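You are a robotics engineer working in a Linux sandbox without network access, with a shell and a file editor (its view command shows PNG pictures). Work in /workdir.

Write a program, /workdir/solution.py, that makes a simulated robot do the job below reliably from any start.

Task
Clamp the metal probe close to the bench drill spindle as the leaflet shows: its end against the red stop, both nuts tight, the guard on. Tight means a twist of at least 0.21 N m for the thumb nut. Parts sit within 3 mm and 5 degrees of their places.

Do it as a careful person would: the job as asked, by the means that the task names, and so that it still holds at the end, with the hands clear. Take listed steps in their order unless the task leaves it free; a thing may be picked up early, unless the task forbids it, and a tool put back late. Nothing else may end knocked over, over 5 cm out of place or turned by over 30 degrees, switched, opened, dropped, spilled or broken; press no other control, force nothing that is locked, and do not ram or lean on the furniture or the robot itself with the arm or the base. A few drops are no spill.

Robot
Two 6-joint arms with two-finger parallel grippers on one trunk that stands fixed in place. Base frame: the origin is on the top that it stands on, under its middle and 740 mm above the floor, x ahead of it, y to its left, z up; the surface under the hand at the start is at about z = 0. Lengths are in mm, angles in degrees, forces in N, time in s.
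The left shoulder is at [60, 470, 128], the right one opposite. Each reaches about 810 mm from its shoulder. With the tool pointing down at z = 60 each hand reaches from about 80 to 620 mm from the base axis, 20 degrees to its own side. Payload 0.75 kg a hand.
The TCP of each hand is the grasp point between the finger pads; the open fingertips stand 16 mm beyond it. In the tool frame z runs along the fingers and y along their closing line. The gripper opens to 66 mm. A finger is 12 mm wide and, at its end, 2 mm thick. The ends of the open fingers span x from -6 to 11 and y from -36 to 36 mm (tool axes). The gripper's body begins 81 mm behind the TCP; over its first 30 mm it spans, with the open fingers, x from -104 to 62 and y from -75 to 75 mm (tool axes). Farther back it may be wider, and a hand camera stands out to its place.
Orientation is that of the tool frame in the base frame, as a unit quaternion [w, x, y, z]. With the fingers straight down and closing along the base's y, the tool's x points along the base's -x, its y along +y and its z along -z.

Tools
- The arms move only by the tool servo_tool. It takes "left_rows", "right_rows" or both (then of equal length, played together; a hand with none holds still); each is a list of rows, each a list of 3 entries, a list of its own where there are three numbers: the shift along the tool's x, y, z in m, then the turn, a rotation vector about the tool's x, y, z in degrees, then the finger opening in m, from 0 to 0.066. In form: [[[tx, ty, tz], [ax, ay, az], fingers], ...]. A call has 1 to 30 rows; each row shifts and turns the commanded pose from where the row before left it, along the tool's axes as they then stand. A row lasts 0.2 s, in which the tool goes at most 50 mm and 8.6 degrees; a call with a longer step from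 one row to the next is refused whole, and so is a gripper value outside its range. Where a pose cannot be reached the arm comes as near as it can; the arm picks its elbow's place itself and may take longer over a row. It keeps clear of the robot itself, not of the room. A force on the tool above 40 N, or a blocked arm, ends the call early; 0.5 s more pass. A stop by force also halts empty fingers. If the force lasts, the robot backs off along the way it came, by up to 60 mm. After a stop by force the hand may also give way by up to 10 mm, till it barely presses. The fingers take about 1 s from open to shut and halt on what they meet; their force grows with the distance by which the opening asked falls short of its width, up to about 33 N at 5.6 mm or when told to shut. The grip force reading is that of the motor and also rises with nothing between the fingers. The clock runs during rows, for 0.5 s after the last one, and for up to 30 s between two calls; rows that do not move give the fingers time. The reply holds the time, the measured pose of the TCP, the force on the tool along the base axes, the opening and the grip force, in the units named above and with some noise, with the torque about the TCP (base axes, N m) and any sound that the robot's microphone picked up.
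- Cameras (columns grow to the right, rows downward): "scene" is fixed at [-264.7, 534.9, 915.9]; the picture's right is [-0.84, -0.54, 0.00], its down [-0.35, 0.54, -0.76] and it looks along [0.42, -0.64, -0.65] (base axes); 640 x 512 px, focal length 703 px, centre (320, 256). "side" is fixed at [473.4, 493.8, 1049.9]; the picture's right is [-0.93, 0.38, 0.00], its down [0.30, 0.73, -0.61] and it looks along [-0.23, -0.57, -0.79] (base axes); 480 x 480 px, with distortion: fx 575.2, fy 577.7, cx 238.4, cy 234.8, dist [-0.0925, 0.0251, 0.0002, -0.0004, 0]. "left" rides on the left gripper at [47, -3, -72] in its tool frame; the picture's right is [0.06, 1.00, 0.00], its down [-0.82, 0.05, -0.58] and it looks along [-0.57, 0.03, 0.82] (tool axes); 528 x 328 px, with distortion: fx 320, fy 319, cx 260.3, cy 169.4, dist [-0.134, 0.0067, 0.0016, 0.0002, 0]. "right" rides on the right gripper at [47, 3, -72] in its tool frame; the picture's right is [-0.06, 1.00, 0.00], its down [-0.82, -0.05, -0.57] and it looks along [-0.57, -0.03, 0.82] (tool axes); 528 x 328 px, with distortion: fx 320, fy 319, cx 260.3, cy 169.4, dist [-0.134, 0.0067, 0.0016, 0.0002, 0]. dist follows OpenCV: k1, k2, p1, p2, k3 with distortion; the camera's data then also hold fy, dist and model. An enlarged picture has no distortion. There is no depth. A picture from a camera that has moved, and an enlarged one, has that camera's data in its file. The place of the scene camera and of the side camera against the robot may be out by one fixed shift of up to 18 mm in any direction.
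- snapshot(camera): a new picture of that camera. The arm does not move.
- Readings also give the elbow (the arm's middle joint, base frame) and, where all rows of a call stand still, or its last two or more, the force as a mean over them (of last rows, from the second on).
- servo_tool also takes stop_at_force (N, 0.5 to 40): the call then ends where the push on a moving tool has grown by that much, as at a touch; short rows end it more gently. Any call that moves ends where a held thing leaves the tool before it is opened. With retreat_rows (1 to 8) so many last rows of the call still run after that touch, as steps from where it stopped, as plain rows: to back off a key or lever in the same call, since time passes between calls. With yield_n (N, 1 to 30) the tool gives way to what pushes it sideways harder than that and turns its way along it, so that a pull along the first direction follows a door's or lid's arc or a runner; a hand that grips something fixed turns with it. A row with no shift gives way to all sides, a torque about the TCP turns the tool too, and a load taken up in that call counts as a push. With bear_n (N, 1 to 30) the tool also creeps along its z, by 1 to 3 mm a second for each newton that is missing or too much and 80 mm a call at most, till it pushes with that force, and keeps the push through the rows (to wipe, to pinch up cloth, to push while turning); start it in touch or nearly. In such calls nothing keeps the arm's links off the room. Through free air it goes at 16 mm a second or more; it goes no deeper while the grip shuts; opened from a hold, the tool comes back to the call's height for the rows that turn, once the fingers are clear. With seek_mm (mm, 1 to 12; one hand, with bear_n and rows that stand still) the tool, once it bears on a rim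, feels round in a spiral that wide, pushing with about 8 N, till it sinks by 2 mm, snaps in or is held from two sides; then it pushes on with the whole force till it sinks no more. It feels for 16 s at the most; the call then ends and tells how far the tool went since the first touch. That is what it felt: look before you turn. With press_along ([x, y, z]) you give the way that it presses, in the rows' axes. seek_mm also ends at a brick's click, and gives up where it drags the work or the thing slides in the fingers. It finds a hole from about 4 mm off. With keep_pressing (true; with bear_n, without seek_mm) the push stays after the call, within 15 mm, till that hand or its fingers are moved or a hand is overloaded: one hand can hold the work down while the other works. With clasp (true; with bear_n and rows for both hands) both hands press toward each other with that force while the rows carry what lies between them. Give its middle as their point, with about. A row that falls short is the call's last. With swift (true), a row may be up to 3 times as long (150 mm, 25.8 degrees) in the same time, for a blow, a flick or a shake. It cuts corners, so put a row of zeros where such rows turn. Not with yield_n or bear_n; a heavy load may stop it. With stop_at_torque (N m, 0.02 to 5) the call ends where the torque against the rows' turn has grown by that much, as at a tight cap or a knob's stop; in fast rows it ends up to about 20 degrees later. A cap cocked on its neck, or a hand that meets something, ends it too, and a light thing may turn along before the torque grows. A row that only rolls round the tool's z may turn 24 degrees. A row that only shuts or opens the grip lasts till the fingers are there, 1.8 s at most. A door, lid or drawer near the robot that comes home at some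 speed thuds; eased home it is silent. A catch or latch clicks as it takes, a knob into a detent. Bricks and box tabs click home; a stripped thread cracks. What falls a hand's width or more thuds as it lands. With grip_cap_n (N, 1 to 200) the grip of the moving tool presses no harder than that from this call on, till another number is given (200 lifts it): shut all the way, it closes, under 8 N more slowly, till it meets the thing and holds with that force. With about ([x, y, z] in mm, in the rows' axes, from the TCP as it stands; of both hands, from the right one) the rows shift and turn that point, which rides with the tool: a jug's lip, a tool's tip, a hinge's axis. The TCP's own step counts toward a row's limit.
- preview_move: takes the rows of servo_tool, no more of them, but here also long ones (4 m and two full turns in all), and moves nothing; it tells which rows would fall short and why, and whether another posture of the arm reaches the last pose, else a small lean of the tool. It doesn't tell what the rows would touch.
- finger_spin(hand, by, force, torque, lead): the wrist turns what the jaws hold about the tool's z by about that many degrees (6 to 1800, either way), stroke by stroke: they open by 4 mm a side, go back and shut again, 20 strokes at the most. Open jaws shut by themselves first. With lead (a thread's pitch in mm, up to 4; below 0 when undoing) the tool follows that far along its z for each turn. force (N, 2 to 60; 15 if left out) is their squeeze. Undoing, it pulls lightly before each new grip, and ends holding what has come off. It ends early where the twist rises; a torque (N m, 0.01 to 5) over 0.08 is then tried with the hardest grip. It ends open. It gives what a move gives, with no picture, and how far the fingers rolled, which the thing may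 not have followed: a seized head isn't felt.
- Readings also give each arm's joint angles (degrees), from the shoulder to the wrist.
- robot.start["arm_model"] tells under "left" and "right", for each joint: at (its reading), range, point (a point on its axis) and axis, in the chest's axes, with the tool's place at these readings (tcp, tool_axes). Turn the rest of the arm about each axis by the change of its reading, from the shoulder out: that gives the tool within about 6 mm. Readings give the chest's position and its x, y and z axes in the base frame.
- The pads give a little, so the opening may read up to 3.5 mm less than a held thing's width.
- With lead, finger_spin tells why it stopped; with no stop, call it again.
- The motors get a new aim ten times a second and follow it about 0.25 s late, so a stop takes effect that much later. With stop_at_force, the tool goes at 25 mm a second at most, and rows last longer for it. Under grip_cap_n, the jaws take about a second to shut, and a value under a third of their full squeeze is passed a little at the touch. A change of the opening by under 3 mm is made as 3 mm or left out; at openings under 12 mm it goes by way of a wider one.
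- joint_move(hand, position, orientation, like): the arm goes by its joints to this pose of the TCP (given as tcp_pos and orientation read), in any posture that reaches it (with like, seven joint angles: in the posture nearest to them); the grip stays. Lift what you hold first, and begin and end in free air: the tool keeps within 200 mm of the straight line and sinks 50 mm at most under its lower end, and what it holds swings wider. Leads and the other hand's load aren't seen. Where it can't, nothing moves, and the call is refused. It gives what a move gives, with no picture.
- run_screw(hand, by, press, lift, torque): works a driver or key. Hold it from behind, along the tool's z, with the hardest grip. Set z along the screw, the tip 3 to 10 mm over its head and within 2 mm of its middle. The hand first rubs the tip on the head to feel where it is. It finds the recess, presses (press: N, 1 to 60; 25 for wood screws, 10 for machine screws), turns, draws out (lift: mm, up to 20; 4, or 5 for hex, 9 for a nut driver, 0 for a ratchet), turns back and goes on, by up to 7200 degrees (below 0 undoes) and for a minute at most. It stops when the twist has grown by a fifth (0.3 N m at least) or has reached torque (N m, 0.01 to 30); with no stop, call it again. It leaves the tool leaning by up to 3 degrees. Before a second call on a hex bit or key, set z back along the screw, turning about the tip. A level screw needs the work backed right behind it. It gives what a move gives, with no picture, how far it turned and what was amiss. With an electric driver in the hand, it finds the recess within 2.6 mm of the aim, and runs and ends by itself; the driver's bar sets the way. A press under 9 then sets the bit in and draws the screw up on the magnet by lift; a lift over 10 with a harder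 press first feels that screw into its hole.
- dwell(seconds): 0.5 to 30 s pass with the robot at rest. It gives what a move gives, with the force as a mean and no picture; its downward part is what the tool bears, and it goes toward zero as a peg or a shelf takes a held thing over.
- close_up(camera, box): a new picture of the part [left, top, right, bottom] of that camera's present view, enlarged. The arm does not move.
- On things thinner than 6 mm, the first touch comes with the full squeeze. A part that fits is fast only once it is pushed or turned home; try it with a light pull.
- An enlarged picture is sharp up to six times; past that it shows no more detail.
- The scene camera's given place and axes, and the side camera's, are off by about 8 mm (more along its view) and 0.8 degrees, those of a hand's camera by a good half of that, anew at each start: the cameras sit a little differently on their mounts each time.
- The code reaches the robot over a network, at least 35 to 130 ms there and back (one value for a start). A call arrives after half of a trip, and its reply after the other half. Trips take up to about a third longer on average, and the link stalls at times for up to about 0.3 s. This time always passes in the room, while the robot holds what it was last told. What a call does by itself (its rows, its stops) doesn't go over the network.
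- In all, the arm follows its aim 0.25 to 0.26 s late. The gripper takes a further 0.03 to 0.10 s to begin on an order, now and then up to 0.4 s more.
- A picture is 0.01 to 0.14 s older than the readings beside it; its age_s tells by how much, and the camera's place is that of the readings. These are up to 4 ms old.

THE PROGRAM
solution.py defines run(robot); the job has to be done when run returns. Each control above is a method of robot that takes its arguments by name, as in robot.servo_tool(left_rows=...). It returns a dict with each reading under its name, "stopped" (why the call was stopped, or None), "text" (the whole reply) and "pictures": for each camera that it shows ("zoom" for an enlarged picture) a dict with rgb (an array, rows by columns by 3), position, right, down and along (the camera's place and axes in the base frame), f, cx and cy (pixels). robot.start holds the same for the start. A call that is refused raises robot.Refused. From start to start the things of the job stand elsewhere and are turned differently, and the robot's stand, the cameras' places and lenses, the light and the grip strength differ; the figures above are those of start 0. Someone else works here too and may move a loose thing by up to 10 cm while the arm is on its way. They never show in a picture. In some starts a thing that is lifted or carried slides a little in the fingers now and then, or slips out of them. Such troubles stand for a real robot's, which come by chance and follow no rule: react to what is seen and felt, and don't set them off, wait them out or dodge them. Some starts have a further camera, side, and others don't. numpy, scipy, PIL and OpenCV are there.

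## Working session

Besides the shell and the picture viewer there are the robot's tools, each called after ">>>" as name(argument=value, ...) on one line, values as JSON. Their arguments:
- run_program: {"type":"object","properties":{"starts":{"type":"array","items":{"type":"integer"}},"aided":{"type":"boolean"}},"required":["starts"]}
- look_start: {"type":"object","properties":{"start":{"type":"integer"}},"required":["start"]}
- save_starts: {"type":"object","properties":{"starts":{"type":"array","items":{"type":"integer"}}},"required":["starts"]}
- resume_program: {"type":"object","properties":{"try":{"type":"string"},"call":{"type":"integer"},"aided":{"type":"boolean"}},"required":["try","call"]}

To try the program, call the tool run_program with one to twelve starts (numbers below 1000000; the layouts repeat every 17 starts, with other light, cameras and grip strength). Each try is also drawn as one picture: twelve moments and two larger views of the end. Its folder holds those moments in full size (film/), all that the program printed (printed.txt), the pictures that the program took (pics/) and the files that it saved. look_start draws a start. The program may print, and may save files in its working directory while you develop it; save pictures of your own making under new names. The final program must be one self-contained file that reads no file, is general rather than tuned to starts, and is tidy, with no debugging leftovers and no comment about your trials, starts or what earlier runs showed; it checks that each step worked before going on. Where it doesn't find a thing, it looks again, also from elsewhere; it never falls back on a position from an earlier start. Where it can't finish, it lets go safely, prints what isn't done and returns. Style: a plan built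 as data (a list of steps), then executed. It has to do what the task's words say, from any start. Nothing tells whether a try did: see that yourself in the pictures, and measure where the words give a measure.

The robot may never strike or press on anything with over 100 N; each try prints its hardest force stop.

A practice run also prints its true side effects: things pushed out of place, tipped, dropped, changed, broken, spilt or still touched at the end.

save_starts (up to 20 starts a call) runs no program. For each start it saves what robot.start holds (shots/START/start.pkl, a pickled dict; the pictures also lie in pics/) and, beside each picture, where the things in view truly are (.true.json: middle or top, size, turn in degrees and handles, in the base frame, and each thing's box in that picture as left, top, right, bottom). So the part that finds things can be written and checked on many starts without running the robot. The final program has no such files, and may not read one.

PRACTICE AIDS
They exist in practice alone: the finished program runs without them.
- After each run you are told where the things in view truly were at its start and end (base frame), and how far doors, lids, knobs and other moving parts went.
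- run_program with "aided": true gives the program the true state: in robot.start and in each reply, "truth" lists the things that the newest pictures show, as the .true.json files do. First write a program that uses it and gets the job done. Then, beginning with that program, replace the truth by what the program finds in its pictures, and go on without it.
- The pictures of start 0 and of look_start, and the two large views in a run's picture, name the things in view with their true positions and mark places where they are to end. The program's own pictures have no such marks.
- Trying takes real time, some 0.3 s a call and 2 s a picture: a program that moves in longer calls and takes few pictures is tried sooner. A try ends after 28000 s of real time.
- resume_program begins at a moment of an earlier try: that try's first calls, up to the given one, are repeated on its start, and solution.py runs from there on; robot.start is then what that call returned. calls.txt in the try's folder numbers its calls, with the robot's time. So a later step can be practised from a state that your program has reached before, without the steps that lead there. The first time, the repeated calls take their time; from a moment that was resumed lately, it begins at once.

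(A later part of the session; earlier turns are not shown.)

>>> run_program(starts=[400,401,402,403,404,405,406,407,408,409,410,411], aided=true)

```text
start 400: the program ran to its end; ended at 1241 s after 717 calls; force stops 1, the hardest at 40 N; side effects: none; picture: runs/023_start400/film.png
truly, at the start (base frame, mm): probe cradle middle [316.0, 92.0, 12.0], turned -93.0 degrees; strap clamp middle [187.0, -310.0, 5.0], turned -113.0 degrees; clamp collar middle [230.0, -423.0, 5.0], turned 111.0 degrees; probe cradle middle [117.0, -148.0, 12.0], turned -59.0 degrees; strap clamp middle [216.0, -492.0, 5.0], turned -110.0 degrees; clamp collar middle [322.0, -436.0, 5.0], turned 114.0 degrees; end stop middle [215.0, -36.0, 18.0], turned 101.0 degrees; spark guard middle [294.0, 15.0, 29.0], turned -94.0 degrees; short metal probe middle [207.0, -181.0, 26.0], turned -94.0 degrees; thumb nut middle [404.0, -386.0, 10.0], turned 82.0 degrees; thumb nut middle [293.0, -496.0, 10.0], turned 64.0 degrees; cylinder barrel middle [430.0, 485.0, 35.0], turned -90.0 degrees; rear head middle [237.0, 479.0, 12.0], turned -85.0 degrees; return spring middle [245.0, 560.0, 20.0], turned -90.0 degrees; knurled bolt middle [401.0, 257.0, 67.0], turned 90.0 degrees; piston middle [420.0, 565.0, 56.0], turned -90.0 degrees
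truly, at the end (base frame, mm): probe cradle middle [310.0, -281.0, 28.0], turned -90.0 degrees; strap clamp middle [309.0, -195.0, 46.0], turned -90.0 degrees; clamp collar middle [311.0, -281.0, 56.0], turned 36.0 degrees; probe cradle middle [310.0, -195.0, 28.0], turned -90.0 degrees; strap clamp middle [309.0, -280.0, 46.0], turned -89.0 degrees; clamp collar middle [311.0, -195.0, 56.0], turned -38.0 degrees; end stop middle [330.0, -323.0, 34.0], turned -170.0 degrees; spark guard middle [286.0, -117.0, 45.0], turned -90.0 degrees; short metal probe middle [330.0, -221.0, 39.0], turned -90.0 degrees; thumb nut middle [311.0, -281.0, 70.0], turned -113.0 degrees; thumb nut middle [311.0, -195.0, 70.0], turned 10.0 degrees; cylinder barrel middle [430.0, 485.0, 35.0], turned -90.0 degrees; rear head middle [237.0, 479.0, 12.0], turned -85.0 degrees; return spring middle [245.0, 560.0, 20.0], turned -90.0 degrees; knurled bolt middle [401.0, 257.0, 67.0], turned 90.0 degrees; piston middle [420.0, 565.0, 56.0], turned -90.0 degrees

start 401: the program ran to its end; ended at 1289 s after 840 calls; force stops 0; side effects: none; picture: runs/023_start401/film.png
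truly, at the start (base frame, mm): probe cradle middle [279.0, 23.0, 12.0], turned -98.0 degrees; strap clamp middle [144.0, -342.0, 5.0], turned -59.0 degrees; clamp collar middle [423.0, -280.0, 5.0], turned 83.0 degrees; probe cradle middle [194.0, -50.0, 12.0], turned -80.0 degrees; strap clamp middle [203.0, -451.0, 5.0], turned -52.0 degrees; clamp collar middle [338.0, -457.0, 5.0], turned 57.0 degrees; end stop middle [315.0, -23.0, 18.0], turned 91.0 degrees; spark guard middle [429.0, 7.0, 29.0], turned -86.0 degrees; short metal probe middle [176.0, -181.0, 26.0], turned -110.0 degrees; thumb nut middle [365.0, -409.0, 10.0], turned 115.0 degrees; thumb nut middle [428.0, -387.0, 10.0], turned 72.0 degrees; cylinder barrel middle [430.0, 485.0, 35.0], turned -90.0 degrees; rear head middle [237.0, 479.0, 12.0], turned -85.0 degrees; return spring middle [245.0, 560.0, 20.0], turned -90.0 degrees; knurled bolt middle [401.0, 257.0, 67.0], turned 90.0 degrees; piston middle [420.0, 565.0, 56.0], turned -90.0 degrees
truly, at the end (base frame, mm): probe cradle middle [310.0, -195.0, 28.0], turned -90.0 degrees; strap clamp middle [308.0, -280.0, 46.0], turned -90.0 degrees; clamp collar middle [311.0, -281.0, 56.0], turned 173.0 degrees; probe cradle middle [310.0, -281.0, 28.0], turned -90.0 degrees; strap clamp middle [309.0, -195.0, 46.0], turned -90.0 degrees; clamp collar middle [311.0, -195.0, 56.0], turned -48.0 degrees; end stop middle [330.0, -322.0, 34.0], turned -26.0 degrees; spark guard middle [286.0, -117.0, 45.0], turned -90.0 degrees; short metal probe middle [330.0, -221.0, 39.0], turned 90.0 degrees; thumb nut middle [311.0, -195.0, 70.0], turned 89.0 degrees; thumb nut middle [311.0, -281.0, 70.0], turned -77.0 degrees; cylinder barrel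 middle [430.0, 485.0, 35.0], turned -90.0 degrees; rear head middle [237.0, 479.0, 12.0], turned -85.0 degrees; return spring middle [245.0, 560.0, 20.0], turned -90.0 degrees; knurled bolt middle [401.0, 257.0, 67.0], turned 90.0 degrees; piston middle [420.0, 565.0, 56.0], turned -90.0 degrees

start 402: the program ran to its end; ended at 399 s after 277 calls; force stops 0; side effects: none; picture: runs/023_start402/film.png
truly, at the start (base frame, mm): probe cradle middle [263.0, 63.0, 12.0], turned -49.0 degrees; strap clamp middle [200.0, -363.0, 5.0], turned -82.0 degrees; clamp collar middle [221.0, -274.0, 5.0], turned 81.0 degrees; probe cradle middle [141.0, -38.0, 12.0], turned -113.0 degrees; strap clamp middle [189.0, -445.0, 5.0], turned -94.0 degrees; clamp collar middle [370.0, -395.0, 5.0], turned 70.0 degrees; end stop middle [257.0, -15.0, 18.0], turned 96.0 degrees; spark guard middle [354.0, -5.0, 29.0], turned -75.0 degrees; short metal probe middle [145.0, -230.0, 26.0], turned -100.0 degrees; thumb nut middle [424.0, -351.0, 10.0], turned 87.0 degrees; thumb nut middle [411.0, -484.0, 10.0], turned 112.0 degrees; cylinder barrel middle [430.0, 485.0, 35.0], turned -90.0 degrees; rear head middle [237.0, 479.0, 12.0], turned -85.0 degrees; return spring middle [245.0, 560.0, 20.0], turned -90.0 degrees; leaflet middle [560.0, -313.0, 133.0], turned -91.0 degrees; knurled bolt middle [401.0, 257.0, 67.0], turned 90.0 degrees
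truly, at the end (base frame, mm): probe cradle middle [310.0, -195.0, 28.0], turned -90.0 degrees; strap clamp middle [309.0, -195.0, 46.0], turned -90.0 degrees; clamp collar middle [221.0, -274.0, 5.0], turned 81.0 degrees; probe cradle middle [310.0, -281.0, 28.0], turned -90.0 degrees; strap clamp middle [198.0, -529.0, 6.0], turned -21.0 degrees; clamp collar middle [370.0, -395.0, 5.0], turned 70.0 degrees; end stop middle [330.0, -323.0, 34.0], turned 168.0 degrees; spark guard middle [354.0, -5.0, 29.0], turned -75.0 degrees; short metal probe middle [330.0, -222.0, 40.0], turned 90.0 degrees; thumb nut middle [424.0, -351.0, 10.0], turned 87.0 degrees; thumb nut middle [411.0, -484.0, 10.0], turned 112.0 degrees; leaflet middle [560.0, -313.0, 133.0], turned -91.0 degrees; cylinder barrel middle [430.0, 485.0, 35.0], turned -90.0 degrees; rear head middle [237.0, 479.0, 12.0], turned -85.0 degrees; return spring middle [245.0, 560.0, 20.0], turned -90.0 degrees; knurled bolt middle [401.0, 257.0, 67.0], turned 90.0 degrees

start 403: the program ran to its end; ended at 1180 s after 729 calls; force stops 0; side effects: none; picture: runs/023_start403/film.png
truly, at the start (base frame, mm): probe cradle middle [234.0, 65.0, 12.0], turned -63.0 degrees; strap clamp middle [226.0, -388.0, 5.0], turned -88.0 degrees; clamp collar middle [290.0, -397.0, 5.0], turned 77.0 degrees; probe cradle middle [170.0, -96.0, 12.0], turned -89.0 degrees; strap clamp middle [239.0, -499.0, 5.0], turned -107.0 degrees; clamp collar middle [276.0, -436.0, 5.0], turned 72.0 degrees; end stop middle [240.0, -50.0, 18.0], turned 115.0 degrees; spark guard middle [352.0, 9.0, 29.0], turned -49.0 degrees; short metal probe middle [169.0, -271.0, 26.0], turned -122.0 degrees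; thumb nut middle [347.0, -403.0, 10.0], turned 69.0 degrees; thumb nut middle [336.0, -475.0, 10.0], turned 109.0 degrees; cylinder barrel middle [430.0, 485.0, 35.0], turned -90.0 degrees; rear head middle [237.0, 479.0, 12.0], turned -85.0 degrees; return spring middle [245.0, 560.0, 20.0], turned -90.0 degrees; knurled bolt middle [401.0, 257.0, 67.0], turned 90.0 degrees; piston middle [420.0, 565.0, 56.0], turned -90.0 degrees
truly, at the end (base frame, mm): probe cradle middle [310.0, -281.0, 28.0], turned -90.0 degrees; strap clamp middle [309.0, -280.0, 46.0], turned -89.0 degrees; clamp collar middle [311.0, -280.0, 56.0], turned 46.0 degrees; probe cradle middle [310.0, -195.0, 28.0], turned -90.0 degrees; strap clamp middle [309.0, -195.0, 46.0], turned -90.0 degrees; clamp collar middle [311.0, -195.0, 56.0], turned -76.0 degrees; end stop middle [330.0, -323.0, 34.0], turned -34.0 degrees; spark guard middle [286.0, -117.0, 45.0], turned 90.0 degrees; short metal probe middle [330.0, -221.0, 39.0], turned 90.0 degrees; thumb nut middle [311.0, -195.0, 70.0], turned 69.0 degrees; thumb nut middle [311.0, -281.0, 70.0], turned -65.0 degrees; cylinder barrel middle [430.0, 485.0, 35.0], turned -90.0 degrees; rear head middle [237.0, 479.0, 12.0], turned -85.0 degrees; return spring middle [245.0, 560.0, 20.0], turned -90.0 degrees; knurled bolt middle [401.0, 257.0, 67.0], turned 90.0 degrees; piston middle [420.0, 565.0, 56.0], turned -90.0 degrees

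start 404: the program ran to its end; ended at 1345 s after 778 calls; force stops 0; side effects: none; picture: runs/023_start404/film.png
truly, at the start (base frame, mm): probe cradle middle [232.0, 31.0, 12.0], turned -90.0 degrees; strap clamp middle [195.0, -386.0, 5.0], turned -87.0 degrees; clamp collar middle [345.0, -434.0, 5.0], turned 65.0 degrees; probe cradle middle [192.0, -33.0, 12.0], turned -67.0 degrees; strap clamp middle [224.0, -499.0, 5.0], turned -104.0 degrees; clamp collar middle [318.0, -497.0, 5.0], turned 88.0 degrees; end stop middle [407.0, -16.0, 18.0], turned 57.0 degrees; spark guard middle [337.0, 28.0, 29.0], turned -59.0 degrees; short metal probe middle [148.0, -228.0, 26.0], turned -108.0 degrees; thumb nut middle [401.0, -402.0, 10.0], turned 117.0 degrees; thumb nut middle [396.0, -497.0, 10.0], turned 68.0 degrees; cylinder barrel middle [430.0, 485.0, 35.0], turned -90.0 degrees; rear head middle [237.0, 479.0, 12.0], turned -85.0 degrees; return spring middle [245.0, 560.0, 20.0], turned -90.0 degrees; knurled bolt middle [401.0, 257.0, 67.0], turned 90.0 degrees; piston middle [420.0, 565.0, 56.0], turned -90.0 degrees
truly, at the end (base frame, mm): probe cradle middle [310.0, -281.0, 28.0], turned -90.0 degrees; strap clamp middle [309.0, -280.0, 46.0], turned -89.0 degrees; clamp collar middle [311.0, -280.0, 56.0], turned -167.0 degrees; probe cradle middle [310.0, -195.0, 28.0], turned -90.0 degrees; strap clamp middle [309.0, -195.0, 46.0], turned -90.0 degrees; clamp collar middle [311.0, -195.0, 56.0], turned -1.0 degrees; end stop middle [330.0, -322.0, 34.0], turned -151.0 degrees; spark guard middle [286.0, -117.0, 45.0], turned -90.0 degrees; short metal probe middle [330.0, -221.0, 39.0], turned 90.0 degrees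; thumb nut middle [311.0, -281.0, 70.0], turned -77.0 degrees; thumb nut middle [311.0, -195.0, 70.0], turned 46.0 degrees; cylinder barrel middle [430.0, 485.0, 35.0], turned -90.0 degrees; rear head middle [237.0, 479.0, 12.0], turned -85.0 degrees; return spring middle [245.0, 560.0, 20.0], turned -90.0 degrees; knurled bolt middle [401.0, 257.0, 67.0], turned 90.0 degrees; piston middle [420.0, 565.0, 56.0], turned -90.0 degrees

start 405: the program ran to its end; ended at 1300 s after 877 calls; force stops 0; side effects: none; picture: runs/023_start405/film.png
truly, at the start (base frame, mm): probe cradle middle [128.0, -33.0, 12.0], turned -91.0 degrees; strap clamp middle [105.0, -338.0, 5.0], turned -93.0 degrees; clamp collar middle [230.0, -346.0, 5.0], turned 74.0 degrees; probe cradle middle [97.0, -138.0, 12.0], turned -88.0 degrees; strap clamp middle [210.0, -401.0, 5.0], turned -88.0 degrees; clamp collar middle [210.0, -474.0, 5.0], turned 77.0 degrees; end stop middle [275.0, -11.0, 18.0], turned 120.0 degrees; spark guard middle [361.0, 17.0, 29.0], turned -75.0 degrees; short metal probe middle [192.0, -241.0, 26.0], turned -81.0 degrees; thumb nut middle [388.0, -384.0, 10.0], turned 91.0 degrees; thumb nut middle [353.0, -448.0, 10.0], turned 82.0 degrees; cylinder barrel middle [430.0, 485.0, 35.0], turned -90.0 degrees; rear head middle [237.0, 479.0, 12.0], turned -85.0 degrees; knurled bolt middle [401.0, 257.0, 67.0], turned 90.0 degrees; piston middle [420.0, 565.0, 56.0], turned -90.0 degrees; knurled bolt middle [401.0, 212.0, 67.0], turned 90.0 degrees
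truly, at the end (base frame, mm): probe cradle middle [310.0, -281.0, 28.0], turned -90.0 degrees; strap clamp middle [309.0, -280.0, 46.0], turned -90.0 degrees; clamp collar middle [311.0, -194.0, 56.0], turned -32.0 degrees; probe cradle middle [310.0, -195.0, 28.0], turned -90.0 degrees; strap clamp middle [309.0, -195.0, 46.0], turned -90.0 degrees; clamp collar middle [311.0, -280.0, 56.0], turned 47.0 degrees; end stop middle [330.0, -323.0, 34.0], turned -15.0 degrees; spark guard middle [286.0, -117.0, 45.0], turned -90.0 degrees; short metal probe middle [330.0, -222.0, 39.0], turned 90.0 degrees; thumb nut middle [311.0, -195.0, 70.0], turned 80.0 degrees; thumb nut middle [311.0, -281.0, 70.0], turned 59.0 degrees; cylinder barrel middle [430.0, 485.0, 35.0], turned -90.0 degrees; rear head middle [237.0, 479.0, 12.0], turned -85.0 degrees; knurled bolt middle [401.0, 257.0, 67.0], turned 90.0 degrees; piston middle [420.0, 565.0, 56.0], turned -90.0 degrees; knurled bolt middle [401.0, 212.0, 67.0], turned 90.0 degrees

start 406: the program ran to its end; ended at 1144 s after 745 calls; force stops 0; side effects: none; picture: runs/023_start406/film.png
truly, at the start (base frame, mm): probe cradle middle [219.0, 51.0, 12.0], turned -85.0 degrees; strap clamp middle [110.0, -329.0, 5.0], turned -88.0 degrees; clamp collar middle [189.0, -355.0, 5.0], turned 60.0 degrees; probe cradle middle [201.0, -68.0, 12.0], turned -118.0 degrees; strap clamp middle [213.0, -415.0, 5.0], turned -49.0 degrees; clamp collar middle [288.0, -452.0, 5.0], turned 122.0 degrees; end stop middle [244.0, -4.0, 18.0], turned 97.0 degrees; spark guard middle [332.0, 15.0, 29.0], turned -82.0 degrees; short metal probe middle [146.0, -201.0, 26.0], turned -62.0 degrees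; thumb nut middle [344.0, -400.0, 10.0], turned 93.0 degrees; thumb nut middle [325.0, -498.0, 10.0], turned 78.0 degrees; cylinder barrel middle [430.0, 485.0, 35.0], turned -90.0 degrees; rear head middle [237.0, 479.0, 12.0], turned -85.0 degrees; return spring middle [245.0, 560.0, 20.0], turned -90.0 degrees; knurled bolt middle [401.0, 257.0, 67.0], turned 90.0 degrees; piston middle [420.0, 565.0, 56.0], turned -90.0 degrees
truly, at the end (base frame, mm): probe cradle middle [310.0, -195.0, 28.0], turned -90.0 degrees; strap clamp middle [309.0, -280.0, 46.0], turned -89.0 degrees; clamp collar middle [312.0, -281.0, 56.0], turned -30.0 degrees; probe cradle middle [310.0, -281.0, 28.0], turned -90.0 degrees; strap clamp middle [309.0, -195.0, 46.0], turned -90.0 degrees; clamp collar middle [311.0, -194.0, 56.0], turned -163.0 degrees; end stop middle [330.0, -323.0, 34.0], turned -26.0 degrees; spark guard middle [286.0, -117.0, 45.0], turned -90.0 degrees; short metal probe middle [330.0, -221.0, 39.0], turned 90.0 degrees; thumb nut middle [311.0, -195.0, 70.0], turned 43.0 degrees; thumb nut middle [311.0, -281.0, 70.0], turned -130.0 degrees; cylinder barrel middle [430.0, 485.0, 35.0], turned -90.0 degrees; rear head middle [237.0, 479.0, 12.0], turned -85.0 degrees; return spring middle [245.0, 560.0, 20.0], turned -90.0 degrees; knurled bolt middle [401.0, 257.0, 67.0], turned 90.0 degrees; piston middle [420.0, 565.0, 56.0], turned -90.0 degrees

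start 407: the program ran to its end; ended at 1283 s after 817 calls; force stops 0; side effects: none; picture: runs/023_start407/film.png
truly, at the start (base frame, mm): probe cradle middle [173.0, 12.0, 12.0], turned -88.0 degrees; strap clamp middle [183.0, -400.0, 5.0], turned -100.0 degrees; clamp collar middle [251.0, -405.0, 5.0], turned 91.0 degrees; probe cradle middle [108.0, -121.0, 12.0], turned -102.0 degrees; strap clamp middle [203.0, -477.0, 5.0], turned -85.0 degrees; clamp collar middle [311.0, -382.0, 5.0], turned 93.0 degrees; end stop middle [222.0, -88.0, 18.0], turned 73.0 degrees; spark guard middle [326.0, -8.0, 29.0], turned -60.0 degrees; short metal probe middle [193.0, -263.0, 26.0], turned -113.0 degrees; thumb nut middle [354.0, -408.0, 10.0], turned 83.0 degrees; thumb nut middle [373.0, -465.0, 10.0], turned 118.0 degrees; cylinder barrel middle [430.0, 485.0, 35.0], turned -90.0 degrees; rear head middle [237.0, 479.0, 12.0], turned -85.0 degrees; return spring middle [245.0, 560.0, 20.0], turned -90.0 degrees; knurled bolt middle [401.0, 257.0, 67.0], turned 90.0 degrees; piston middle [420.0, 565.0, 56.0], turned -90.0 degrees
truly, at the end (base frame, mm): probe cradle middle [310.0, -281.0, 28.0], turned -90.0 degrees; strap clamp middle [308.0, -280.0, 46.0], turned -90.0 degrees; clamp collar middle [312.0, -194.0, 56.0], turned -88.0 degrees; probe cradle middle [310.0, -195.0, 28.0], turned -90.0 degrees; strap clamp middle [309.0, -195.0, 46.0], turned -90.0 degrees; end stop middle [330.0, -323.0, 34.0], turned -46.0 degrees; spark guard middle [286.0, -116.0, 45.0], turned -90.0 degrees; short metal probe middle [330.0, -221.0, 39.0], turned 90.0 degrees; thumb nut middle [311.0, -281.0, 70.0], turned 36.0 degrees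; thumb nut middle [311.0, -195.0, 70.0], turned 91.0 degrees; cylinder barrel middle [430.0, 485.0, 35.0], turned -90.0 degrees; rear head middle [237.0, 479.0, 12.0], turned -85.0 degrees; return spring middle [245.0, 560.0, 20.0], turned -90.0 degrees; knurled bolt middle [401.0, 257.0, 67.0], turned 90.0 degrees; piston middle [420.0, 565.0, 56.0], turned -90.0 degrees; knurled bolt middle [401.0, 212.0, 67.0], turned 90.0 degrees

start 408: the program ran to its end; ended at 1243 s after 805 calls; force stops 0; side effects: none; picture: runs/023_start408/film.png
truly, at the start (base frame, mm): probe cradle middle [244.0, 88.0, 12.0], turned -85.0 degrees; strap clamp middle [144.0, -351.0, 5.0], turned -117.0 degrees; clamp collar middle [228.0, -373.0, 5.0], turned 74.0 degrees; probe cradle middle [206.0, -47.0, 12.0], turned -58.0 degrees; strap clamp middle [225.0, -424.0, 5.0], turned -101.0 degrees; clamp collar middle [235.0, -482.0, 5.0], turned 109.0 degrees; end stop middle [287.0, -2.0, 18.0], turned 83.0 degrees; spark guard middle [438.0, 17.0, 29.0], turned -50.0 degrees; short metal probe middle [193.0, -215.0, 26.0], turned -83.0 degrees; thumb nut middle [373.0, -401.0, 10.0], turned 70.0 degrees; thumb nut middle [412.0, -483.0, 10.0], turned 56.0 degrees; cylinder barrel middle [430.0, 485.0, 35.0], turned -90.0 degrees; rear head middle [237.0, 479.0, 12.0], turned -85.0 degrees; knurled bolt middle [401.0, 257.0, 67.0], turned 90.0 degrees; return spring middle [245.0, 560.0, 20.0], turned -90.0 degrees; piston middle [420.0, 565.0, 56.0], turned -90.0 degrees
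truly, at the end (base frame, mm): probe cradle middle [310.0, -281.0, 28.0], turned -90.0 degrees; strap clamp middle [309.0, -281.0, 46.0], turned -88.0 degrees; clamp collar middle [312.0, -281.0, 56.0], turned 104.0 degrees; probe cradle middle [310.0, -195.0, 28.0], turned -90.0 degrees; strap clamp middle [308.0, -195.0, 46.0], turned -90.0 degrees; clamp collar middle [311.0, -195.0, 56.0], turned 12.0 degrees; end stop middle [330.0, -323.0, 34.0], turned -68.0 degrees; spark guard middle [286.0, -117.0, 45.0], turned -91.0 degrees; short metal probe middle [330.0, -222.0, 39.0], turned 90.0 degrees; thumb nut middle [311.0, -281.0, 70.0], turned 40.0 degrees; thumb nut middle [311.0, -195.0, 70.0], turned -133.0 degrees; cylinder barrel middle [430.0, 485.0, 35.0], turned -90.0 degrees; rear head middle [237.0, 479.0, 12.0], turned -85.0 degrees; knurled bolt middle [401.0, 257.0, 67.0], turned 90.0 degrees; return spring middle [245.0, 560.0, 20.0], turned -90.0 degrees; piston middle [420.0, 565.0, 56.0], turned -90.0 degrees

start 409: the program ran to its end; ended at 1450 s after 807 calls; force stops 0; side effects: none; picture: runs/023_start409/film.png
truly, at the start (base frame, mm): probe cradle middle [269.0, 36.0, 12.0], turned -94.0 degrees; strap clamp middle [156.0, -315.0, 5.0], turned -95.0 degrees; clamp collar middle [285.0, -383.0, 5.0], turned 84.0 degrees; probe cradle middle [232.0, -56.0, 12.0], turned -75.0 degrees; strap clamp middle [215.0, -398.0, 5.0], turned -66.0 degrees; clamp collar middle [365.0, -481.0, 5.0], turned 105.0 degrees; end stop middle [307.0, -28.0, 18.0], turned 114.0 degrees; spark guard middle [391.0, 5.0, 29.0], turned -96.0 degrees; short metal probe middle [198.0, -195.0, 26.0], turned -85.0 degrees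; thumb nut middle [361.0, -409.0, 10.0], turned 81.0 degrees; thumb nut middle [286.0, -503.0, 10.0], turned 66.0 degrees; leaflet middle [524.0, -312.0, 133.0], turned -95.0 degrees; cylinder barrel middle [430.0, 485.0, 35.0], turned -90.0 degrees; rear head middle [237.0, 479.0, 12.0], turned -85.0 degrees; return spring middle [245.0, 560.0, 20.0], turned -90.0 degrees; knurled bolt middle [401.0, 257.0, 67.0], turned 90.0 degrees
truly, at the end (base frame, mm): probe cradle middle [310.0, -281.0, 28.0], turned -90.0 degrees; strap clamp middle [309.0, -280.0, 46.0], turned -90.0 degrees; clamp collar middle [311.0, -195.0, 56.0], turned -66.0 degrees; probe cradle middle [310.0, -195.0, 28.0], turned -90.0 degrees; strap clamp middle [308.0, -195.0, 46.0], turned -90.0 degrees; clamp collar middle [311.0, -280.0, 56.0], turned -30.0 degrees; end stop middle [330.0, -323.0, 34.0], turned -13.0 degrees; spark guard middle [286.0, -117.0, 45.0], turned -90.0 degrees; short metal probe middle [330.0, -222.0, 39.0], turned 90.0 degrees; thumb nut middle [311.0, -195.0, 70.0], turned 98.0 degrees; thumb nut middle [311.0, -281.0, 70.0], turned 84.0 degrees; leaflet middle [524.0, -312.0, 133.0], turned -95.0 degrees; cylinder barrel middle [430.0, 485.0, 35.0], turned -90.0 degrees; rear head middle [237.0, 479.0, 12.0], turned -85.0 degrees; return spring middle [245.0, 560.0, 20.0], turned -90.0 degrees; knurled bolt middle [401.0, 257.0, 67.0], turned 90.0 degrees

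start 410: the program ran to its end; ended at 1384 s after 842 calls; force stops 0; side effects: none; picture: runs/023_start410/film.png
truly, at the start (base frame, mm): probe cradle middle [280.0, 83.0, 12.0], turned -122.0 degrees; strap clamp middle [128.0, -333.0, 5.0], turned -65.0 degrees; clamp collar middle [292.0, -389.0, 5.0], turned 78.0 degrees; probe cradle middle [112.0, -170.0, 12.0], turned -109.0 degrees; strap clamp middle [231.0, -380.0, 5.0], turned -113.0 degrees; clamp collar middle [205.0, -459.0, 5.0], turned 69.0 degrees; end stop middle [413.0, -29.0, 18.0], turned 73.0 degrees; spark guard middle [305.0, -7.0, 29.0], turned -125.0 degrees; short metal probe middle [206.0, -243.0, 26.0], turned -84.0 degrees; thumb nut middle [352.0, -404.0, 10.0], turned 100.0 degrees; thumb nut middle [352.0, -488.0, 10.0], turned 72.0 degrees; cylinder barrel middle [430.0, 485.0, 35.0], turned -90.0 degrees; rear head middle [237.0, 479.0, 12.0], turned -85.0 degrees; return spring middle [245.0, 560.0, 20.0], turned -90.0 degrees; knurled bolt middle [401.0, 257.0, 67.0], turned 90.0 degrees; piston middle [420.0, 565.0, 56.0], turned -90.0 degrees
truly, at the end (base frame, mm): probe cradle middle [310.0, -281.0, 28.0], turned -90.0 degrees; strap clamp middle [309.0, -280.0, 46.0], turned -89.0 degrees; clamp collar middle [312.0, -194.0, 56.0], turned 175.0 degrees; probe cradle middle [310.0, -195.0, 28.0], turned -90.0 degrees; strap clamp middle [309.0, -194.0, 46.0], turned -90.0 degrees; clamp collar middle [312.0, -280.0, 56.0], turned 56.0 degrees; end stop middle [330.0, -323.0, 34.0], turned -136.0 degrees; spark guard middle [286.0, -117.0, 45.0], turned -90.0 degrees; short metal probe middle [330.0, -221.0, 39.0], turned 90.0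 degrees; thumb nut middle [311.0, -281.0, 70.0], turned -127.0 degrees; thumb nut middle [311.0, -195.0, 70.0], turned -121.0 degrees; cylinder barrel middle [430.0, 485.0, 35.0], turned -90.0 degrees; rear head middle [237.0, 479.0, 12.0], turned -85.0 degrees; return spring middle [245.0, 560.0, 20.0], turned -90.0 degrees; piston middle [420.0, 565.0, 56.0], turned -90.0 degrees; knurled bolt middle [401.0, 257.0, 67.0], turned 90.0 degrees

start 411: the program ran to its end; ended at 1309 s after 756 calls; force stops 0; side effects: none; picture: runs/023_start411/film.png
truly, at the start (base frame, mm): probe cradle middle [256.0, 76.0, 12.0], turned -74.0 degrees; strap clamp middle [173.0, -366.0, 5.0], turned -63.0 degrees; clamp collar middle [179.0, -289.0, 5.0], turned 52.0 degrees; probe cradle middle [162.0, -23.0, 12.0], turned -81.0 degrees; strap clamp middle [285.0, -494.0, 5.0], turned -72.0 degrees; clamp collar middle [298.0, -399.0, 5.0], turned 109.0 degrees; end stop middle [280.0, -33.0, 18.0], turned 119.0 degrees; spark guard middle [411.0, 4.0, 29.0], turned -102.0 degrees; short metal probe middle [195.0, -185.0, 26.0], turned -77.0 degrees; thumb nut middle [414.0, -388.0, 10.0], turned 66.0 degrees; thumb nut middle [355.0, -463.0, 10.0], turned 103.0 degrees; cylinder barrel middle [430.0, 485.0, 35.0], turned -90.0 degrees; rear head middle [237.0, 479.0, 12.0], turned -85.0 degrees; knurled bolt middle [401.0, 257.0, 67.0], turned 90.0 degrees; return spring middle [245.0, 560.0, 20.0], turned -90.0 degrees; piston middle [420.0, 565.0, 56.0], turned -90.0 degrees
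truly, at the end (base frame, mm): probe cradle middle [310.0, -195.0, 28.0], turned -90.0 degrees; strap clamp middle [309.0, -281.0, 46.0], turned -90.0 degrees; clamp collar middle [311.0, -280.0, 56.0], turned 51.0 degrees; probe cradle middle [310.0, -281.0, 28.0], turned -90.0 degrees; strap clamp middle [309.0, -195.0, 46.0], turned -90.0 degrees; clamp collar middle [311.0, -194.0, 56.0], turned -74.0 degrees; end stop middle [330.0, -323.0, 34.0], turned 29.0 degrees; spark guard middle [286.0, -117.0, 45.0], turned -90.0 degrees; short metal probe middle [330.0, -222.0, 39.0], turned 90.0 degrees; thumb nut middle [311.0, -195.0, 70.0], turned 66.0 degrees; thumb nut middle [311.0, -281.0, 70.0], turned -103.0 degrees; cylinder barrel middle [430.0, 485.0, 35.0], turned -90.0 degrees; rear head middle [237.0, 479.0, 12.0], turned -85.0 degrees; knurled bolt middle [401.0, 257.0, 67.0], turned 90.0 degrees; return spring middle [245.0, 560.0, 20.0], turned -90.0 degrees; piston middle [420.0, 565.0, 56.0], turned -90.0 degrees
```

```bash
cd /workdir; cat dev/ev.sh; for s in 400 401 402 403 404 405 406 407 408 409 410 411; do echo "--- $s"; grep -hE '^[A-Z][a-z]+ [a-zA-Z ]+: |Giving|Not done|clamped|Traceback|STOP' runs/023_start$s/printed.txt | cut -c1-170 | uniq -c | head -24; done
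```

```text
#!/bin/bash
# ev.sh RUN : events of a run
grep -E '^[A-Z][a-z]+ .*: |Giving|cannot|DROP|AGAIN|FAILED|Trace|Error|drops at|^detour|examined|FLIPPED|doubts|STOP.*force|Not done|is clamped' /workdir/runs/$1*/printed.txt | sed 's/ *#[0-9]\+ *//g; s/the commanded pose.*//' | cut -c1-${W:-190} | uniq -c | sed 's/^ *1 //'
--- 400
      1 STOP stopped in row 6 (right hand): the force on the tool passed its limit at 40 N (the readings are from after the stop); the commanded pose is now the measured one 27.8
      1 Fit the cradle by the end stop: the arm met something on its way
      1 STOP stopped in row 13 (right hand): the torque grew by the amount asked; the commanded pose is now the measured one 28.5 [-0.7, 0.6, -0.6]
      1 The probe is clamped and the guard is on.
--- 401
      1 STOP stopped in row 11 (right hand): the torque grew by the amount asked; the commanded pose is now the measured one 28.5 [-6.1, -1.9, -3.0]
      1 The probe is clamped and the guard is on.
--- 402
     10 Fit the strap by the end stop: there is no free way for the arm
      1 Giving up: there is no free way for the arm
      1 The hand cannot stand back: there is no free way for the arm
      1 Not done: Fit the strap by the end stop; Fit the collar by the drill; Fit the collar by the end stop; Put on the thumb nut by the drill; Put on the thumb nut by the end s
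--- 403
      1 The probe is clamped and the guard is on.
--- 404
      1 Fit the collar by the end stop: the fingers missed the collar
      1 Fit the collar by the end stop: the collar is not where it was
      1 STOP stopped in row 6 (right hand): the torque grew by the amount asked; the commanded pose is now the measured one 28.3 [-6.1, -4.7, 0.2]
      1 The probe is clamped and the guard is on.
--- 405
      1 STOP stopped in row 4 (right hand): the torque grew by the amount asked; the commanded pose is now the measured one 28.4 [0.8, 0.6, 1.0]
      1 The probe is clamped and the guard is on.
--- 406
      1 STOP stopped in row 10 (right hand): the torque grew by the amount asked; the commanded pose is now the measured one 28.5 [-7.5, -1.3, -3.4]
      1 The probe is clamped and the guard is on.
--- 407
      1 Fit the strap by the end stop: the strap has slid too far in the fingers
      1 STOP stopped in row 4 (right hand): the torque grew by the amount asked; the commanded pose is now the measured one 28.9 [-5.7, -3.3, -0.6]
      1 STOP stopped in row 4 (right hand): the torque grew by the amount asked; the commanded pose is now the measured one 28.5 [-0.9, -0.9, 1.9]
      1 The probe is clamped and the guard is on.
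--- 408
      1 STOP stopped in row 6 (right hand): the torque grew by the amount asked; the commanded pose is now the measured one 28.6 [-0.5, -0.5, 0.7]
      1 The probe is clamped and the guard is on.
--- 409
      1 Fit the collar by the end stop: the fingers missed the collar
      1 Fit the collar by the end stop: the collar is not where it was
      1 STOP stopped in row 13 (right hand): the torque grew by the amount asked; the commanded pose is now the measured one 28.4 [0.4, -1.0, 1.1]
      1 The probe is clamped and the guard is on.
--- 410
      1 Fit the cradle by the drill: the cradle is not where it was
      1 STOP stopped in row 7 (right hand): the torque grew by the amount asked; the commanded pose is now the measured one 28.3 [-1.4, 0.9, 1.9]
      1 The probe is clamped and the guard is on.
--- 411
      1 The probe is clamped and the guard is on.
```

```bash
cd /workdir; python3 dev/n1.py 023; grep -h TWISTS runs/023_start4*/printed.txt | cut -c1-120 | head -0
```

```text
400 -195 95 1859(h0.79) . . . S . 2211(h-0.26) T22:0.63 2216(h-0.43) 2216(h-0.43) T22:0.69 2220(h-0.59)
400 -281 165 . 1910(h0.50) . . . . 2211(h-0.49) T22:0.50 2215(h-0.44) 2215(h-0.41) T22:0.47 2219(h-0.40)
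401 -195 90 . . 2171(h0.01) T22:0.50 2202(h-0.05) 2202(h0.25) T22:0.54 2214(h-0.08) 2214(h-0.11) T22:0.56 2217(h0.14) 2217(h0.44) T22:0.48 2220(h0.10) 2220(h0.09) T22:0.52 2223(h-0.09)
401 -281 165 1977(h0.69) . . S . 2202(h-0.08) T22:0.43 2214(h-0.07) 2214(h-0.02) T22:0.44 2219(h-0.06)
403 -195 90 . . 2171(h0.05) T22:0.54 2195(h0.06) 2195(h0.02) T22:0.63 2199(h-0.05) 2199(h-0.04) T22:0.63 2203(h-0.08)
403 -281 165 . 1898(h0.88) . . . . 2204(h-0.13) T22:0.52 2210(h-0.38) 2210(h-0.37) T22:0.54 2214(h-0.21)
404 -195 90 1804(h0.98) . . . 2164(h-0.30) T22:0.56 2204(h-0.38) 2204(h-0.39) T22:0.65 2220(h-0.19)
404 -281 165 1900(h0.70) . . . S . 2197(h0.06) T22:0.43 2212(h-0.06) 2212(h-0.00) T22:0.52 2219(h0.00)
405 -195 90 . . 2152(h0.20) T22:0.52 2189(h0.15) 2189(h0.13) T22:0.58 2193(h0.17) 2193(h0.15) T22:0.56 2197(h0.23) 2197(h0.19) T22:0.58 2199(h0.01) 2199(h0.13) T22:0.63 2201(h0.18)
405 -281 165 1990(h0.70) . . S . 2184(h-0.04) T22:0.42 2194(h0.09) 2194(h0.07) T22:0.47 2198(h0.05)
406 -195 90 1793(h1.13) . . . 2153(h-0.19) T22:0.62 2193(h-0.27) 2193(h-0.32) T22:0.65 2206(h-0.28) 2206(h-0.31) T22:0.66 2210(h-0.19)
406 -281 165 1897(h1.10) . . S . 2212(h0.09) T22:0.64 2221(h-0.16) 2221(h-0.17) T22:0.60 2224(h-0.10)
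407 -195 90 . . 2151(h0.41) . S . 2210(h0.08) T22:0.64 2215(h-0.16) 2215(h-0.16) T22:0.59 2219(h0.10)
407 -281 165 1988(h1.05) . . S . 2200(h0.00) T22:0.50 2204(h0.09) 2204(h0.04) T22:0.54 2207(h0.17)
408 -195 90 1806(h1.08) . . . 2170(h-0.05) T22:0.57 2196(h-0.45) 2196(h-0.64) T22:0.73 2203(h-0.26)
408 -281 165 . 1901(h0.54) . . . S . 2182(h-0.50) T22:0.55 2200(h-0.33) 2200(h-0.33) T22:0.56 2204(h-0.66)
409 -195 90 1813(h1.05) . . S . 2172(h-0.33) T22:0.68 2202(h-0.28) 2202(h-0.23) T22:0.76 2208(h-0.63)
409 -281 165 1989(h0.64) . . . . 2222(h-0.13) T22:0.67 2227(h-0.19) 2227(h-0.16) T22:0.64 2231(h-0.23)
410 -195 90 1789(h1.18) . . . 2149(h0.10) T22:0.41 2190(h-0.27) 2190(h-0.27) T22:0.59 2215(h-0.09) 2215(h-0.07) T22:0.64 2219(h-0.27)
410 -281 165 1982(h0.85) . . S . 2196(h-0.30) T22:0.56 2220(h-0.26) 2220(h-0.25) T22:0.69 2226(h-0.03)
411 -195 90 1789(h0.84) . . . . 2148(h-0.44) T22:0.52 2188(h-0.60) 2188(h-0.63) T22:0.71 2206(h-0.52) 2206(h-0.55) T22:0.76 2211(h-0.52)
411 -281 165 . 1904(h0.73) . . . . 2209(h-0.39) T22:0.67 2213(h-0.67) 2213(h-0.62) T22:0.64 2216(h-0.41)
```

```bash
cd /workdir; for s in 400 401 403 404 405 406 407 408 409 410 411; do echo "--- $s grip $(grep -h gripped runs/023_start$s/printed.txt | head -1 | awk '{print $3}')"; grep -hE 'TWISTS|===== Tighten' runs/023_start$s/printed.txt | awk '/=====/{if(l)print l; l=""} /TWISTS/{l=$0} END{print l}'; done; grep -h FELT runs/023_start405/printed.txt runs/023_start401/printed.txt | cut -c1-200
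```

```text
--- 400 grip 26.4
  TWISTS [0.3  0.33]
  TWISTS [0.39 0.34]
--- 401 grip 22.2
  TWISTS [0.2  0.27 0.24 0.21 0.27]
  TWISTS [0.35 0.31]
--- 403 grip 21.3
  TWISTS [0.23 0.28 0.32]
  TWISTS [0.35 0.36]
--- 404 grip 32.6
  TWISTS [0.32 0.33]
  TWISTS [0.32 0.42]
--- 405 grip 24.4
  TWISTS [0.21 0.24 0.24 0.27 0.26]
  TWISTS [0.3  0.32]
--- 406 grip 33.5
  TWISTS [0.23 0.34 0.33]
  TWISTS [0.45 0.43]
--- 407 grip 23.7
  TWISTS [0.29 0.31]
  TWISTS [0.38 0.37]
--- 408 grip 33.4
  TWISTS [0.32 0.41]
  TWISTS [0.41 0.4 ]
--- 409 grip 31.4
  TWISTS [0.33 0.43]
  TWISTS [0.45 0.49]
--- 410 grip 33.0
  TWISTS [0.17 0.38 0.31]
  TWISTS [0.44 0.44]
--- 411 grip 33.1
  TWISTS [0.16 0.32 0.35]
  TWISTS [0.52 0.53]
  FELT [-0.21  0.24  0.27  0.27  0.31  0.29  0.25  0.29  0.29  0.28  0.3   0.32  0.29  0.33  0.31  0.34  0.29  0.3   0.27  0.27  0.35  0.29]
  FELT [-0.15  0.32  0.3   0.36  0.36  0.41  0.32  0.41  0.38  0.41  0.41  0.4   0.38  0.42  0.38  0.31  0.47  0.49  0.51  0.52  0.47  0.51]
  FELT [-0.26  0.37  0.31  0.39  0.48  0.47  0.58  0.53  0.51  0.46  0.54  0.48  0.44  0.45  0.48  0.39  0.41  0.39  0.35  0.34  0.38  0.51]
  FELT [-0.23  0.37  0.37  0.35  0.33  0.34  0.46  0.48  0.52  0.52  0.55  0.56  0.52  0.41  0.51  0.4   0.45  0.44  0.4   0.39  0.35  0.35]
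  FELT [-0.21  0.45  0.39  0.4   0.38  0.34  0.32  0.41  0.46  0.55  0.58  0.57  0.57  0.57  0.51  0.48  0.49  0.47  0.42  0.4   0.22  0.36]
  FELT [-0.21  0.52  0.45  0.46  0.41  0.38  0.36  0.37  0.33  0.46  0.52  0.58  0.63  0.51  0.55  0.49  0.53  0.48  0.45  0.38  0.45  0.4 ]
  FELT [0.   0.04 0.04 0.02 0.   0.02 0.05 0.07 0.05 0.03 0.1  0.12 0.05 0.08 0.09 0.12 0.12 0.07 0.16 0.18 0.17 0.16]
  FELT [0.06 0.25 0.19 0.19 0.09 0.11 0.09 0.04 0.19 0.33 0.32 0.29 0.34 0.42 0.36 0.41 0.38 0.39 0.35 0.37 0.36 0.35]
  FELT [0.1  0.34 0.32 0.25 0.26 0.15 0.29 0.23 0.27 0.23 0.18 0.13 0.1  0.16 0.31 0.39 0.44 0.47 0.45 0.42 0.37 0.38]
  FELT [-0.11  0.27  0.28  0.28  0.26  0.26  0.29  0.29  0.3   0.29  0.27  0.1   0.3   0.28  0.3   0.25  0.32  0.25  0.29  0.23  0.1   0.31]
  FELT [-0.25  0.37  0.3   0.37  0.39  0.34  0.32  0.35  0.35  0.38  0.39  0.44  0.41  0.43  0.43  0.47  0.43  0.49  0.5   0.39  0.18  0.43]
  FELT [0.04 0.44 0.45 0.52 0.48 0.46 0.48 0.46 0.45 0.41 0.46 0.36 0.41 0.24 0.33 0.2  0.45 0.45 0.46 0.54 0.5  0.47]
  FELT [-0.15  0.29  0.28  0.4   0.47  0.47  0.47  0.56  0.51  0.49  0.47  0.44  0.5   0.43  0.42  0.36  0.44  0.35  0.34  0.32  0.45  0.31]
  FELT [-0.28  0.43  0.34  0.37  0.34  0.4   0.44  0.43  0.46  0.48  0.46  0.39  0.36  0.31  0.3   0.32  0.27  0.25  0.06  0.19  0.03  0.22]
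  FELT [-0.25  0.38  0.34  0.26  0.05  0.18  0.29  0.28  0.37  0.39  0.49  0.52  0.52  0.47  0.45  0.38  0.35  0.21  0.27  0.22  0.21  0.08]
  FELT [0.08 0.08 0.05 0.06 0.08 0.05 0.05 0.09 0.09 0.11 0.08 0.12 0.12 0.12 0.12 0.09 0.14 0.16 0.06 0.11 0.17 0.07]
  FELT [-0.03  0.32  0.37  0.39  0.39  0.43  0.43  0.39  0.42  0.38  0.36  0.35  0.24  0.28  0.28  0.3   0.29  0.27  0.26  0.23  0.33  0.41]
  FELT [0.08 0.24 0.2  0.16 0.16 0.21 0.32 0.41 0.44 0.36 0.41 0.38 0.32 0.4  0.34 0.31 0.4  0.33 0.3  0.26 0.27 0.23]
```

```bash
cd /workdir; grep -n -A40 '===== Fit the strap by the end stop' runs/023_start402/printed.txt | cut -c1-220 | head -80; echo; grep -n -B25 -A12 'passed its limit' runs/023_start400/printed.txt | cut -c1-220
```

```text
146:===== Fit the strap by the end stop
147-direct [ 185.15 -444.67    5.12] 40 0.0
148-      #87       #88   measure [ 187.   -445.07    0.41    0.46    0.84   -4.13] 0.82 0.9 
149-  settle 0 [1.44 1.72 0.98] 0.58 [ 0.34 -0.03  0.27  0.37 -0.56 -0.08]
150-  settle 1 [ 2.42 -0.07 -0.29] 0.13 [ 0.39  0.02  0.45  0.03 -0.7   0.15]
151-  settle 2 [-0.08  0.86 -0.41] 0.02 [ 0.35 -0.25  0.8   0.09 -0.77  0.08]
152-      #89       #90   measure [ 186.87 -445.03    0.31    0.25    1.56   -4.19] 0.84 0.1 
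153-  at grasp [-0.26  0.31  0.63  0.08 -0.01 -0.16] [ 183.31 -444.51    3.75] 1.0
154-  gripped 19.4 33.0 [ 0.13  0.28  0.95  0.08 -0.01 -0.16]
155-      #91       #92   held [  4.13  -0.1    0.58   0.52 -42.59   0.1 ] 0.79 width 19.4
156-  plate [0. 0. 0. 0. 0. 0.] 0.0 0
157-Fit the strap by the end stop: there is no free way for the arm
158-Fit the strap by the end stop: there is no free way for the arm
159-Fit the strap by the end stop: there is no free way for the arm
160-Fit the strap by the end stop: there is no free way for the arm
161-Fit the strap by the end stop: there is no free way for the arm
162-Fit the strap by the end stop: there is no free way for the arm
163-Fit the strap by the end stop: there is no free way for the arm
164-Fit the strap by the end stop: there is no free way for the arm
165-Fit the strap by the end stop: there is no free way for the arm
166-Fit the strap by the end stop: there is no free way for the arm
167-Giving up: there is no free way for the arm
168-
169-===== state 99 call 273 clock 389.3 real 789 cpu 114
170-The hand cannot stand back: there is no free way for the arm
171-Not done: Fit the strap by the end stop; Fit the collar by the drill; Fit the collar by the end stop; Put on the thumb nut by the drill; Put on the thumb nut by the end stop; See that the probe is at the stop; Tighte
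172-
173-                                                                                                                                                                                                                        

47-      #29       #30   held [-0.46  0.14 -0.2  -0.15  0.35  0.02] 0.74 width 27.8
48-  plate [0. 0. 0. 0. 0. 0.] 0.0 0
49-      #31       #32   held [ 0.06  0.01 -0.16  0.05  0.15  0.  ] 0.67 width 27.8
50-  plate [-0.08 -0.01 -0.83 -0.23 -0.36 -0.17] 0.62 153
51-  settle 0 [0.05 1.1  0.32] 0.34 [ 0.1  -0.17 -0.42  0.37 -0.32 -0.  ]
52-  settle 1 [ 0.02  0.63 -0.69] 0.32 [ 0.19 -0.19 -0.26  0.03 -0.23  0.36]
53-      #33       #34   held [ 0.01 -0.01 -0.   -0.07 -0.15 -0.01] 0.68 width 27.8
54-  plate [ 0.25 -0.16 -0.8  -0.22 -0.4  -0.16] 0.59 130
55-  down 51.0 49.7 [ 29.18  -0.13 -40.21  -0.08   0.25  -0.08] [-0.8, -2.1, -1.6]
56-  down 33.0 32.1 [ 19.08   0.09 -25.81  -0.35   0.13   0.24] [-1.5, 0.9, 2.2]
57-  down -4 -1.4 [-0.3  -0.2   1.51 -0.27  0.25 -0.13] [-4.1, -0.5, 7.5]
58-      #35       #36   result [ 0.83 -0.47 -2.32 -0.7  -1.34 -0.01] 0.71
59-
60-===== state 1 call 76 clock 152.2 real 309 cpu 43
61-===== Fit the cradle by the end stop
62-direct [332.01  95.29  12.  ] 45 0.0
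63-  far off [ 0.61 -1.08 -6.08] [ 0.19 -0.19 -0.26  0.03 -0.23  0.36]
64-      #37       #38   measure [333.71  94.79  -2.73  -0.18  -0.77  -3.13] 0.65 2.8 
65-  settle 0 [0.09 2.52 3.62] 0.79 [ 0.18 -0.64 -0.42  0.3  -0.18  0.29]
66-  settle 1 [0.35 0.85 0.05] 0.11 [ 0.11 -0.55 -0.24  0.54 -0.    0.12]
67-      #39       #40   measure [334.04  95.13  -2.74  -0.1   -0.87  -3.1 ] 0.66 0.4 
68-  at grasp [ 1.41 -0.62  0.27 -0.04  0.18  0.14] [335.65  95.66   6.56] 1.5
69-  gripped 27.8 27.4 [ 1.54 -0.73  0.56 -0.05  0.33  0.14]
70-      #41       #42   held [ 0.25  0.18  0.08 -0.1  -0.87 -0.26] 0.66 width 27.8
71-  plate [0. 0. 0. 0. 0. 0.] 0.0 0
72:STOP stopped in row 6 (right hand): the force on the tool passed its limit at 40 N (the readings are from after the stop); the commanded pose is now the measured one 27.8 [1.6, 5.9, -1.1]
73-Fit the cradle by the end stop: the arm met something on its way
74-  far off [-4.71 -3.96  4.69] [ 0.11 -0.55 -0.24  0.54 -0.    0.12]
75-      #43       #44   held [-0.05 -0.16  0.02 -0.53  0.08 -0.05] 0.71 width 27.8
76-  plate [-0.37  0.94 -0.45 -0.14 -0.37 -0.18] 0.67 139
77-  settle 0 [-0.21 -1.23  3.06] 0.46 [-0.48  0.45 -0.49 -0.3  -1.   -0.09]
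78-  settle 1 [-0.79  0.31  0.64] 0.46 [-0.52  0.91 -0.5  -0.49 -1.31  0.01]
79-      #45       #46   held [ 0.02 -0.12  0.02 -0.15  0.    0.02] 0.72 width 27.8
80-  plate [ 0.27  0.17  0.06 -0.02 -0.07 -0.07] 0.7 140
81-  down 51.0 51.2 [ 35.7   -0.58 -36.72  -0.14  -0.09  -0.07] [-0.2, 1.6, 1.2]
82-  down 33.0 32.5 [ 22.75   0.33 -23.33   0.05  -0.16   0.11] [-0.6, 1.0, 1.2]
83-  down -4 -1.2 [-0.41  0.45  1.22  0.   -0.18 -0.4 ] [-6.5, -3.6, 13.3]
84-      #47       #48   result [ 0.67 -0.7  -1.86 -0.17 -1.12  0.04] 0.73
```

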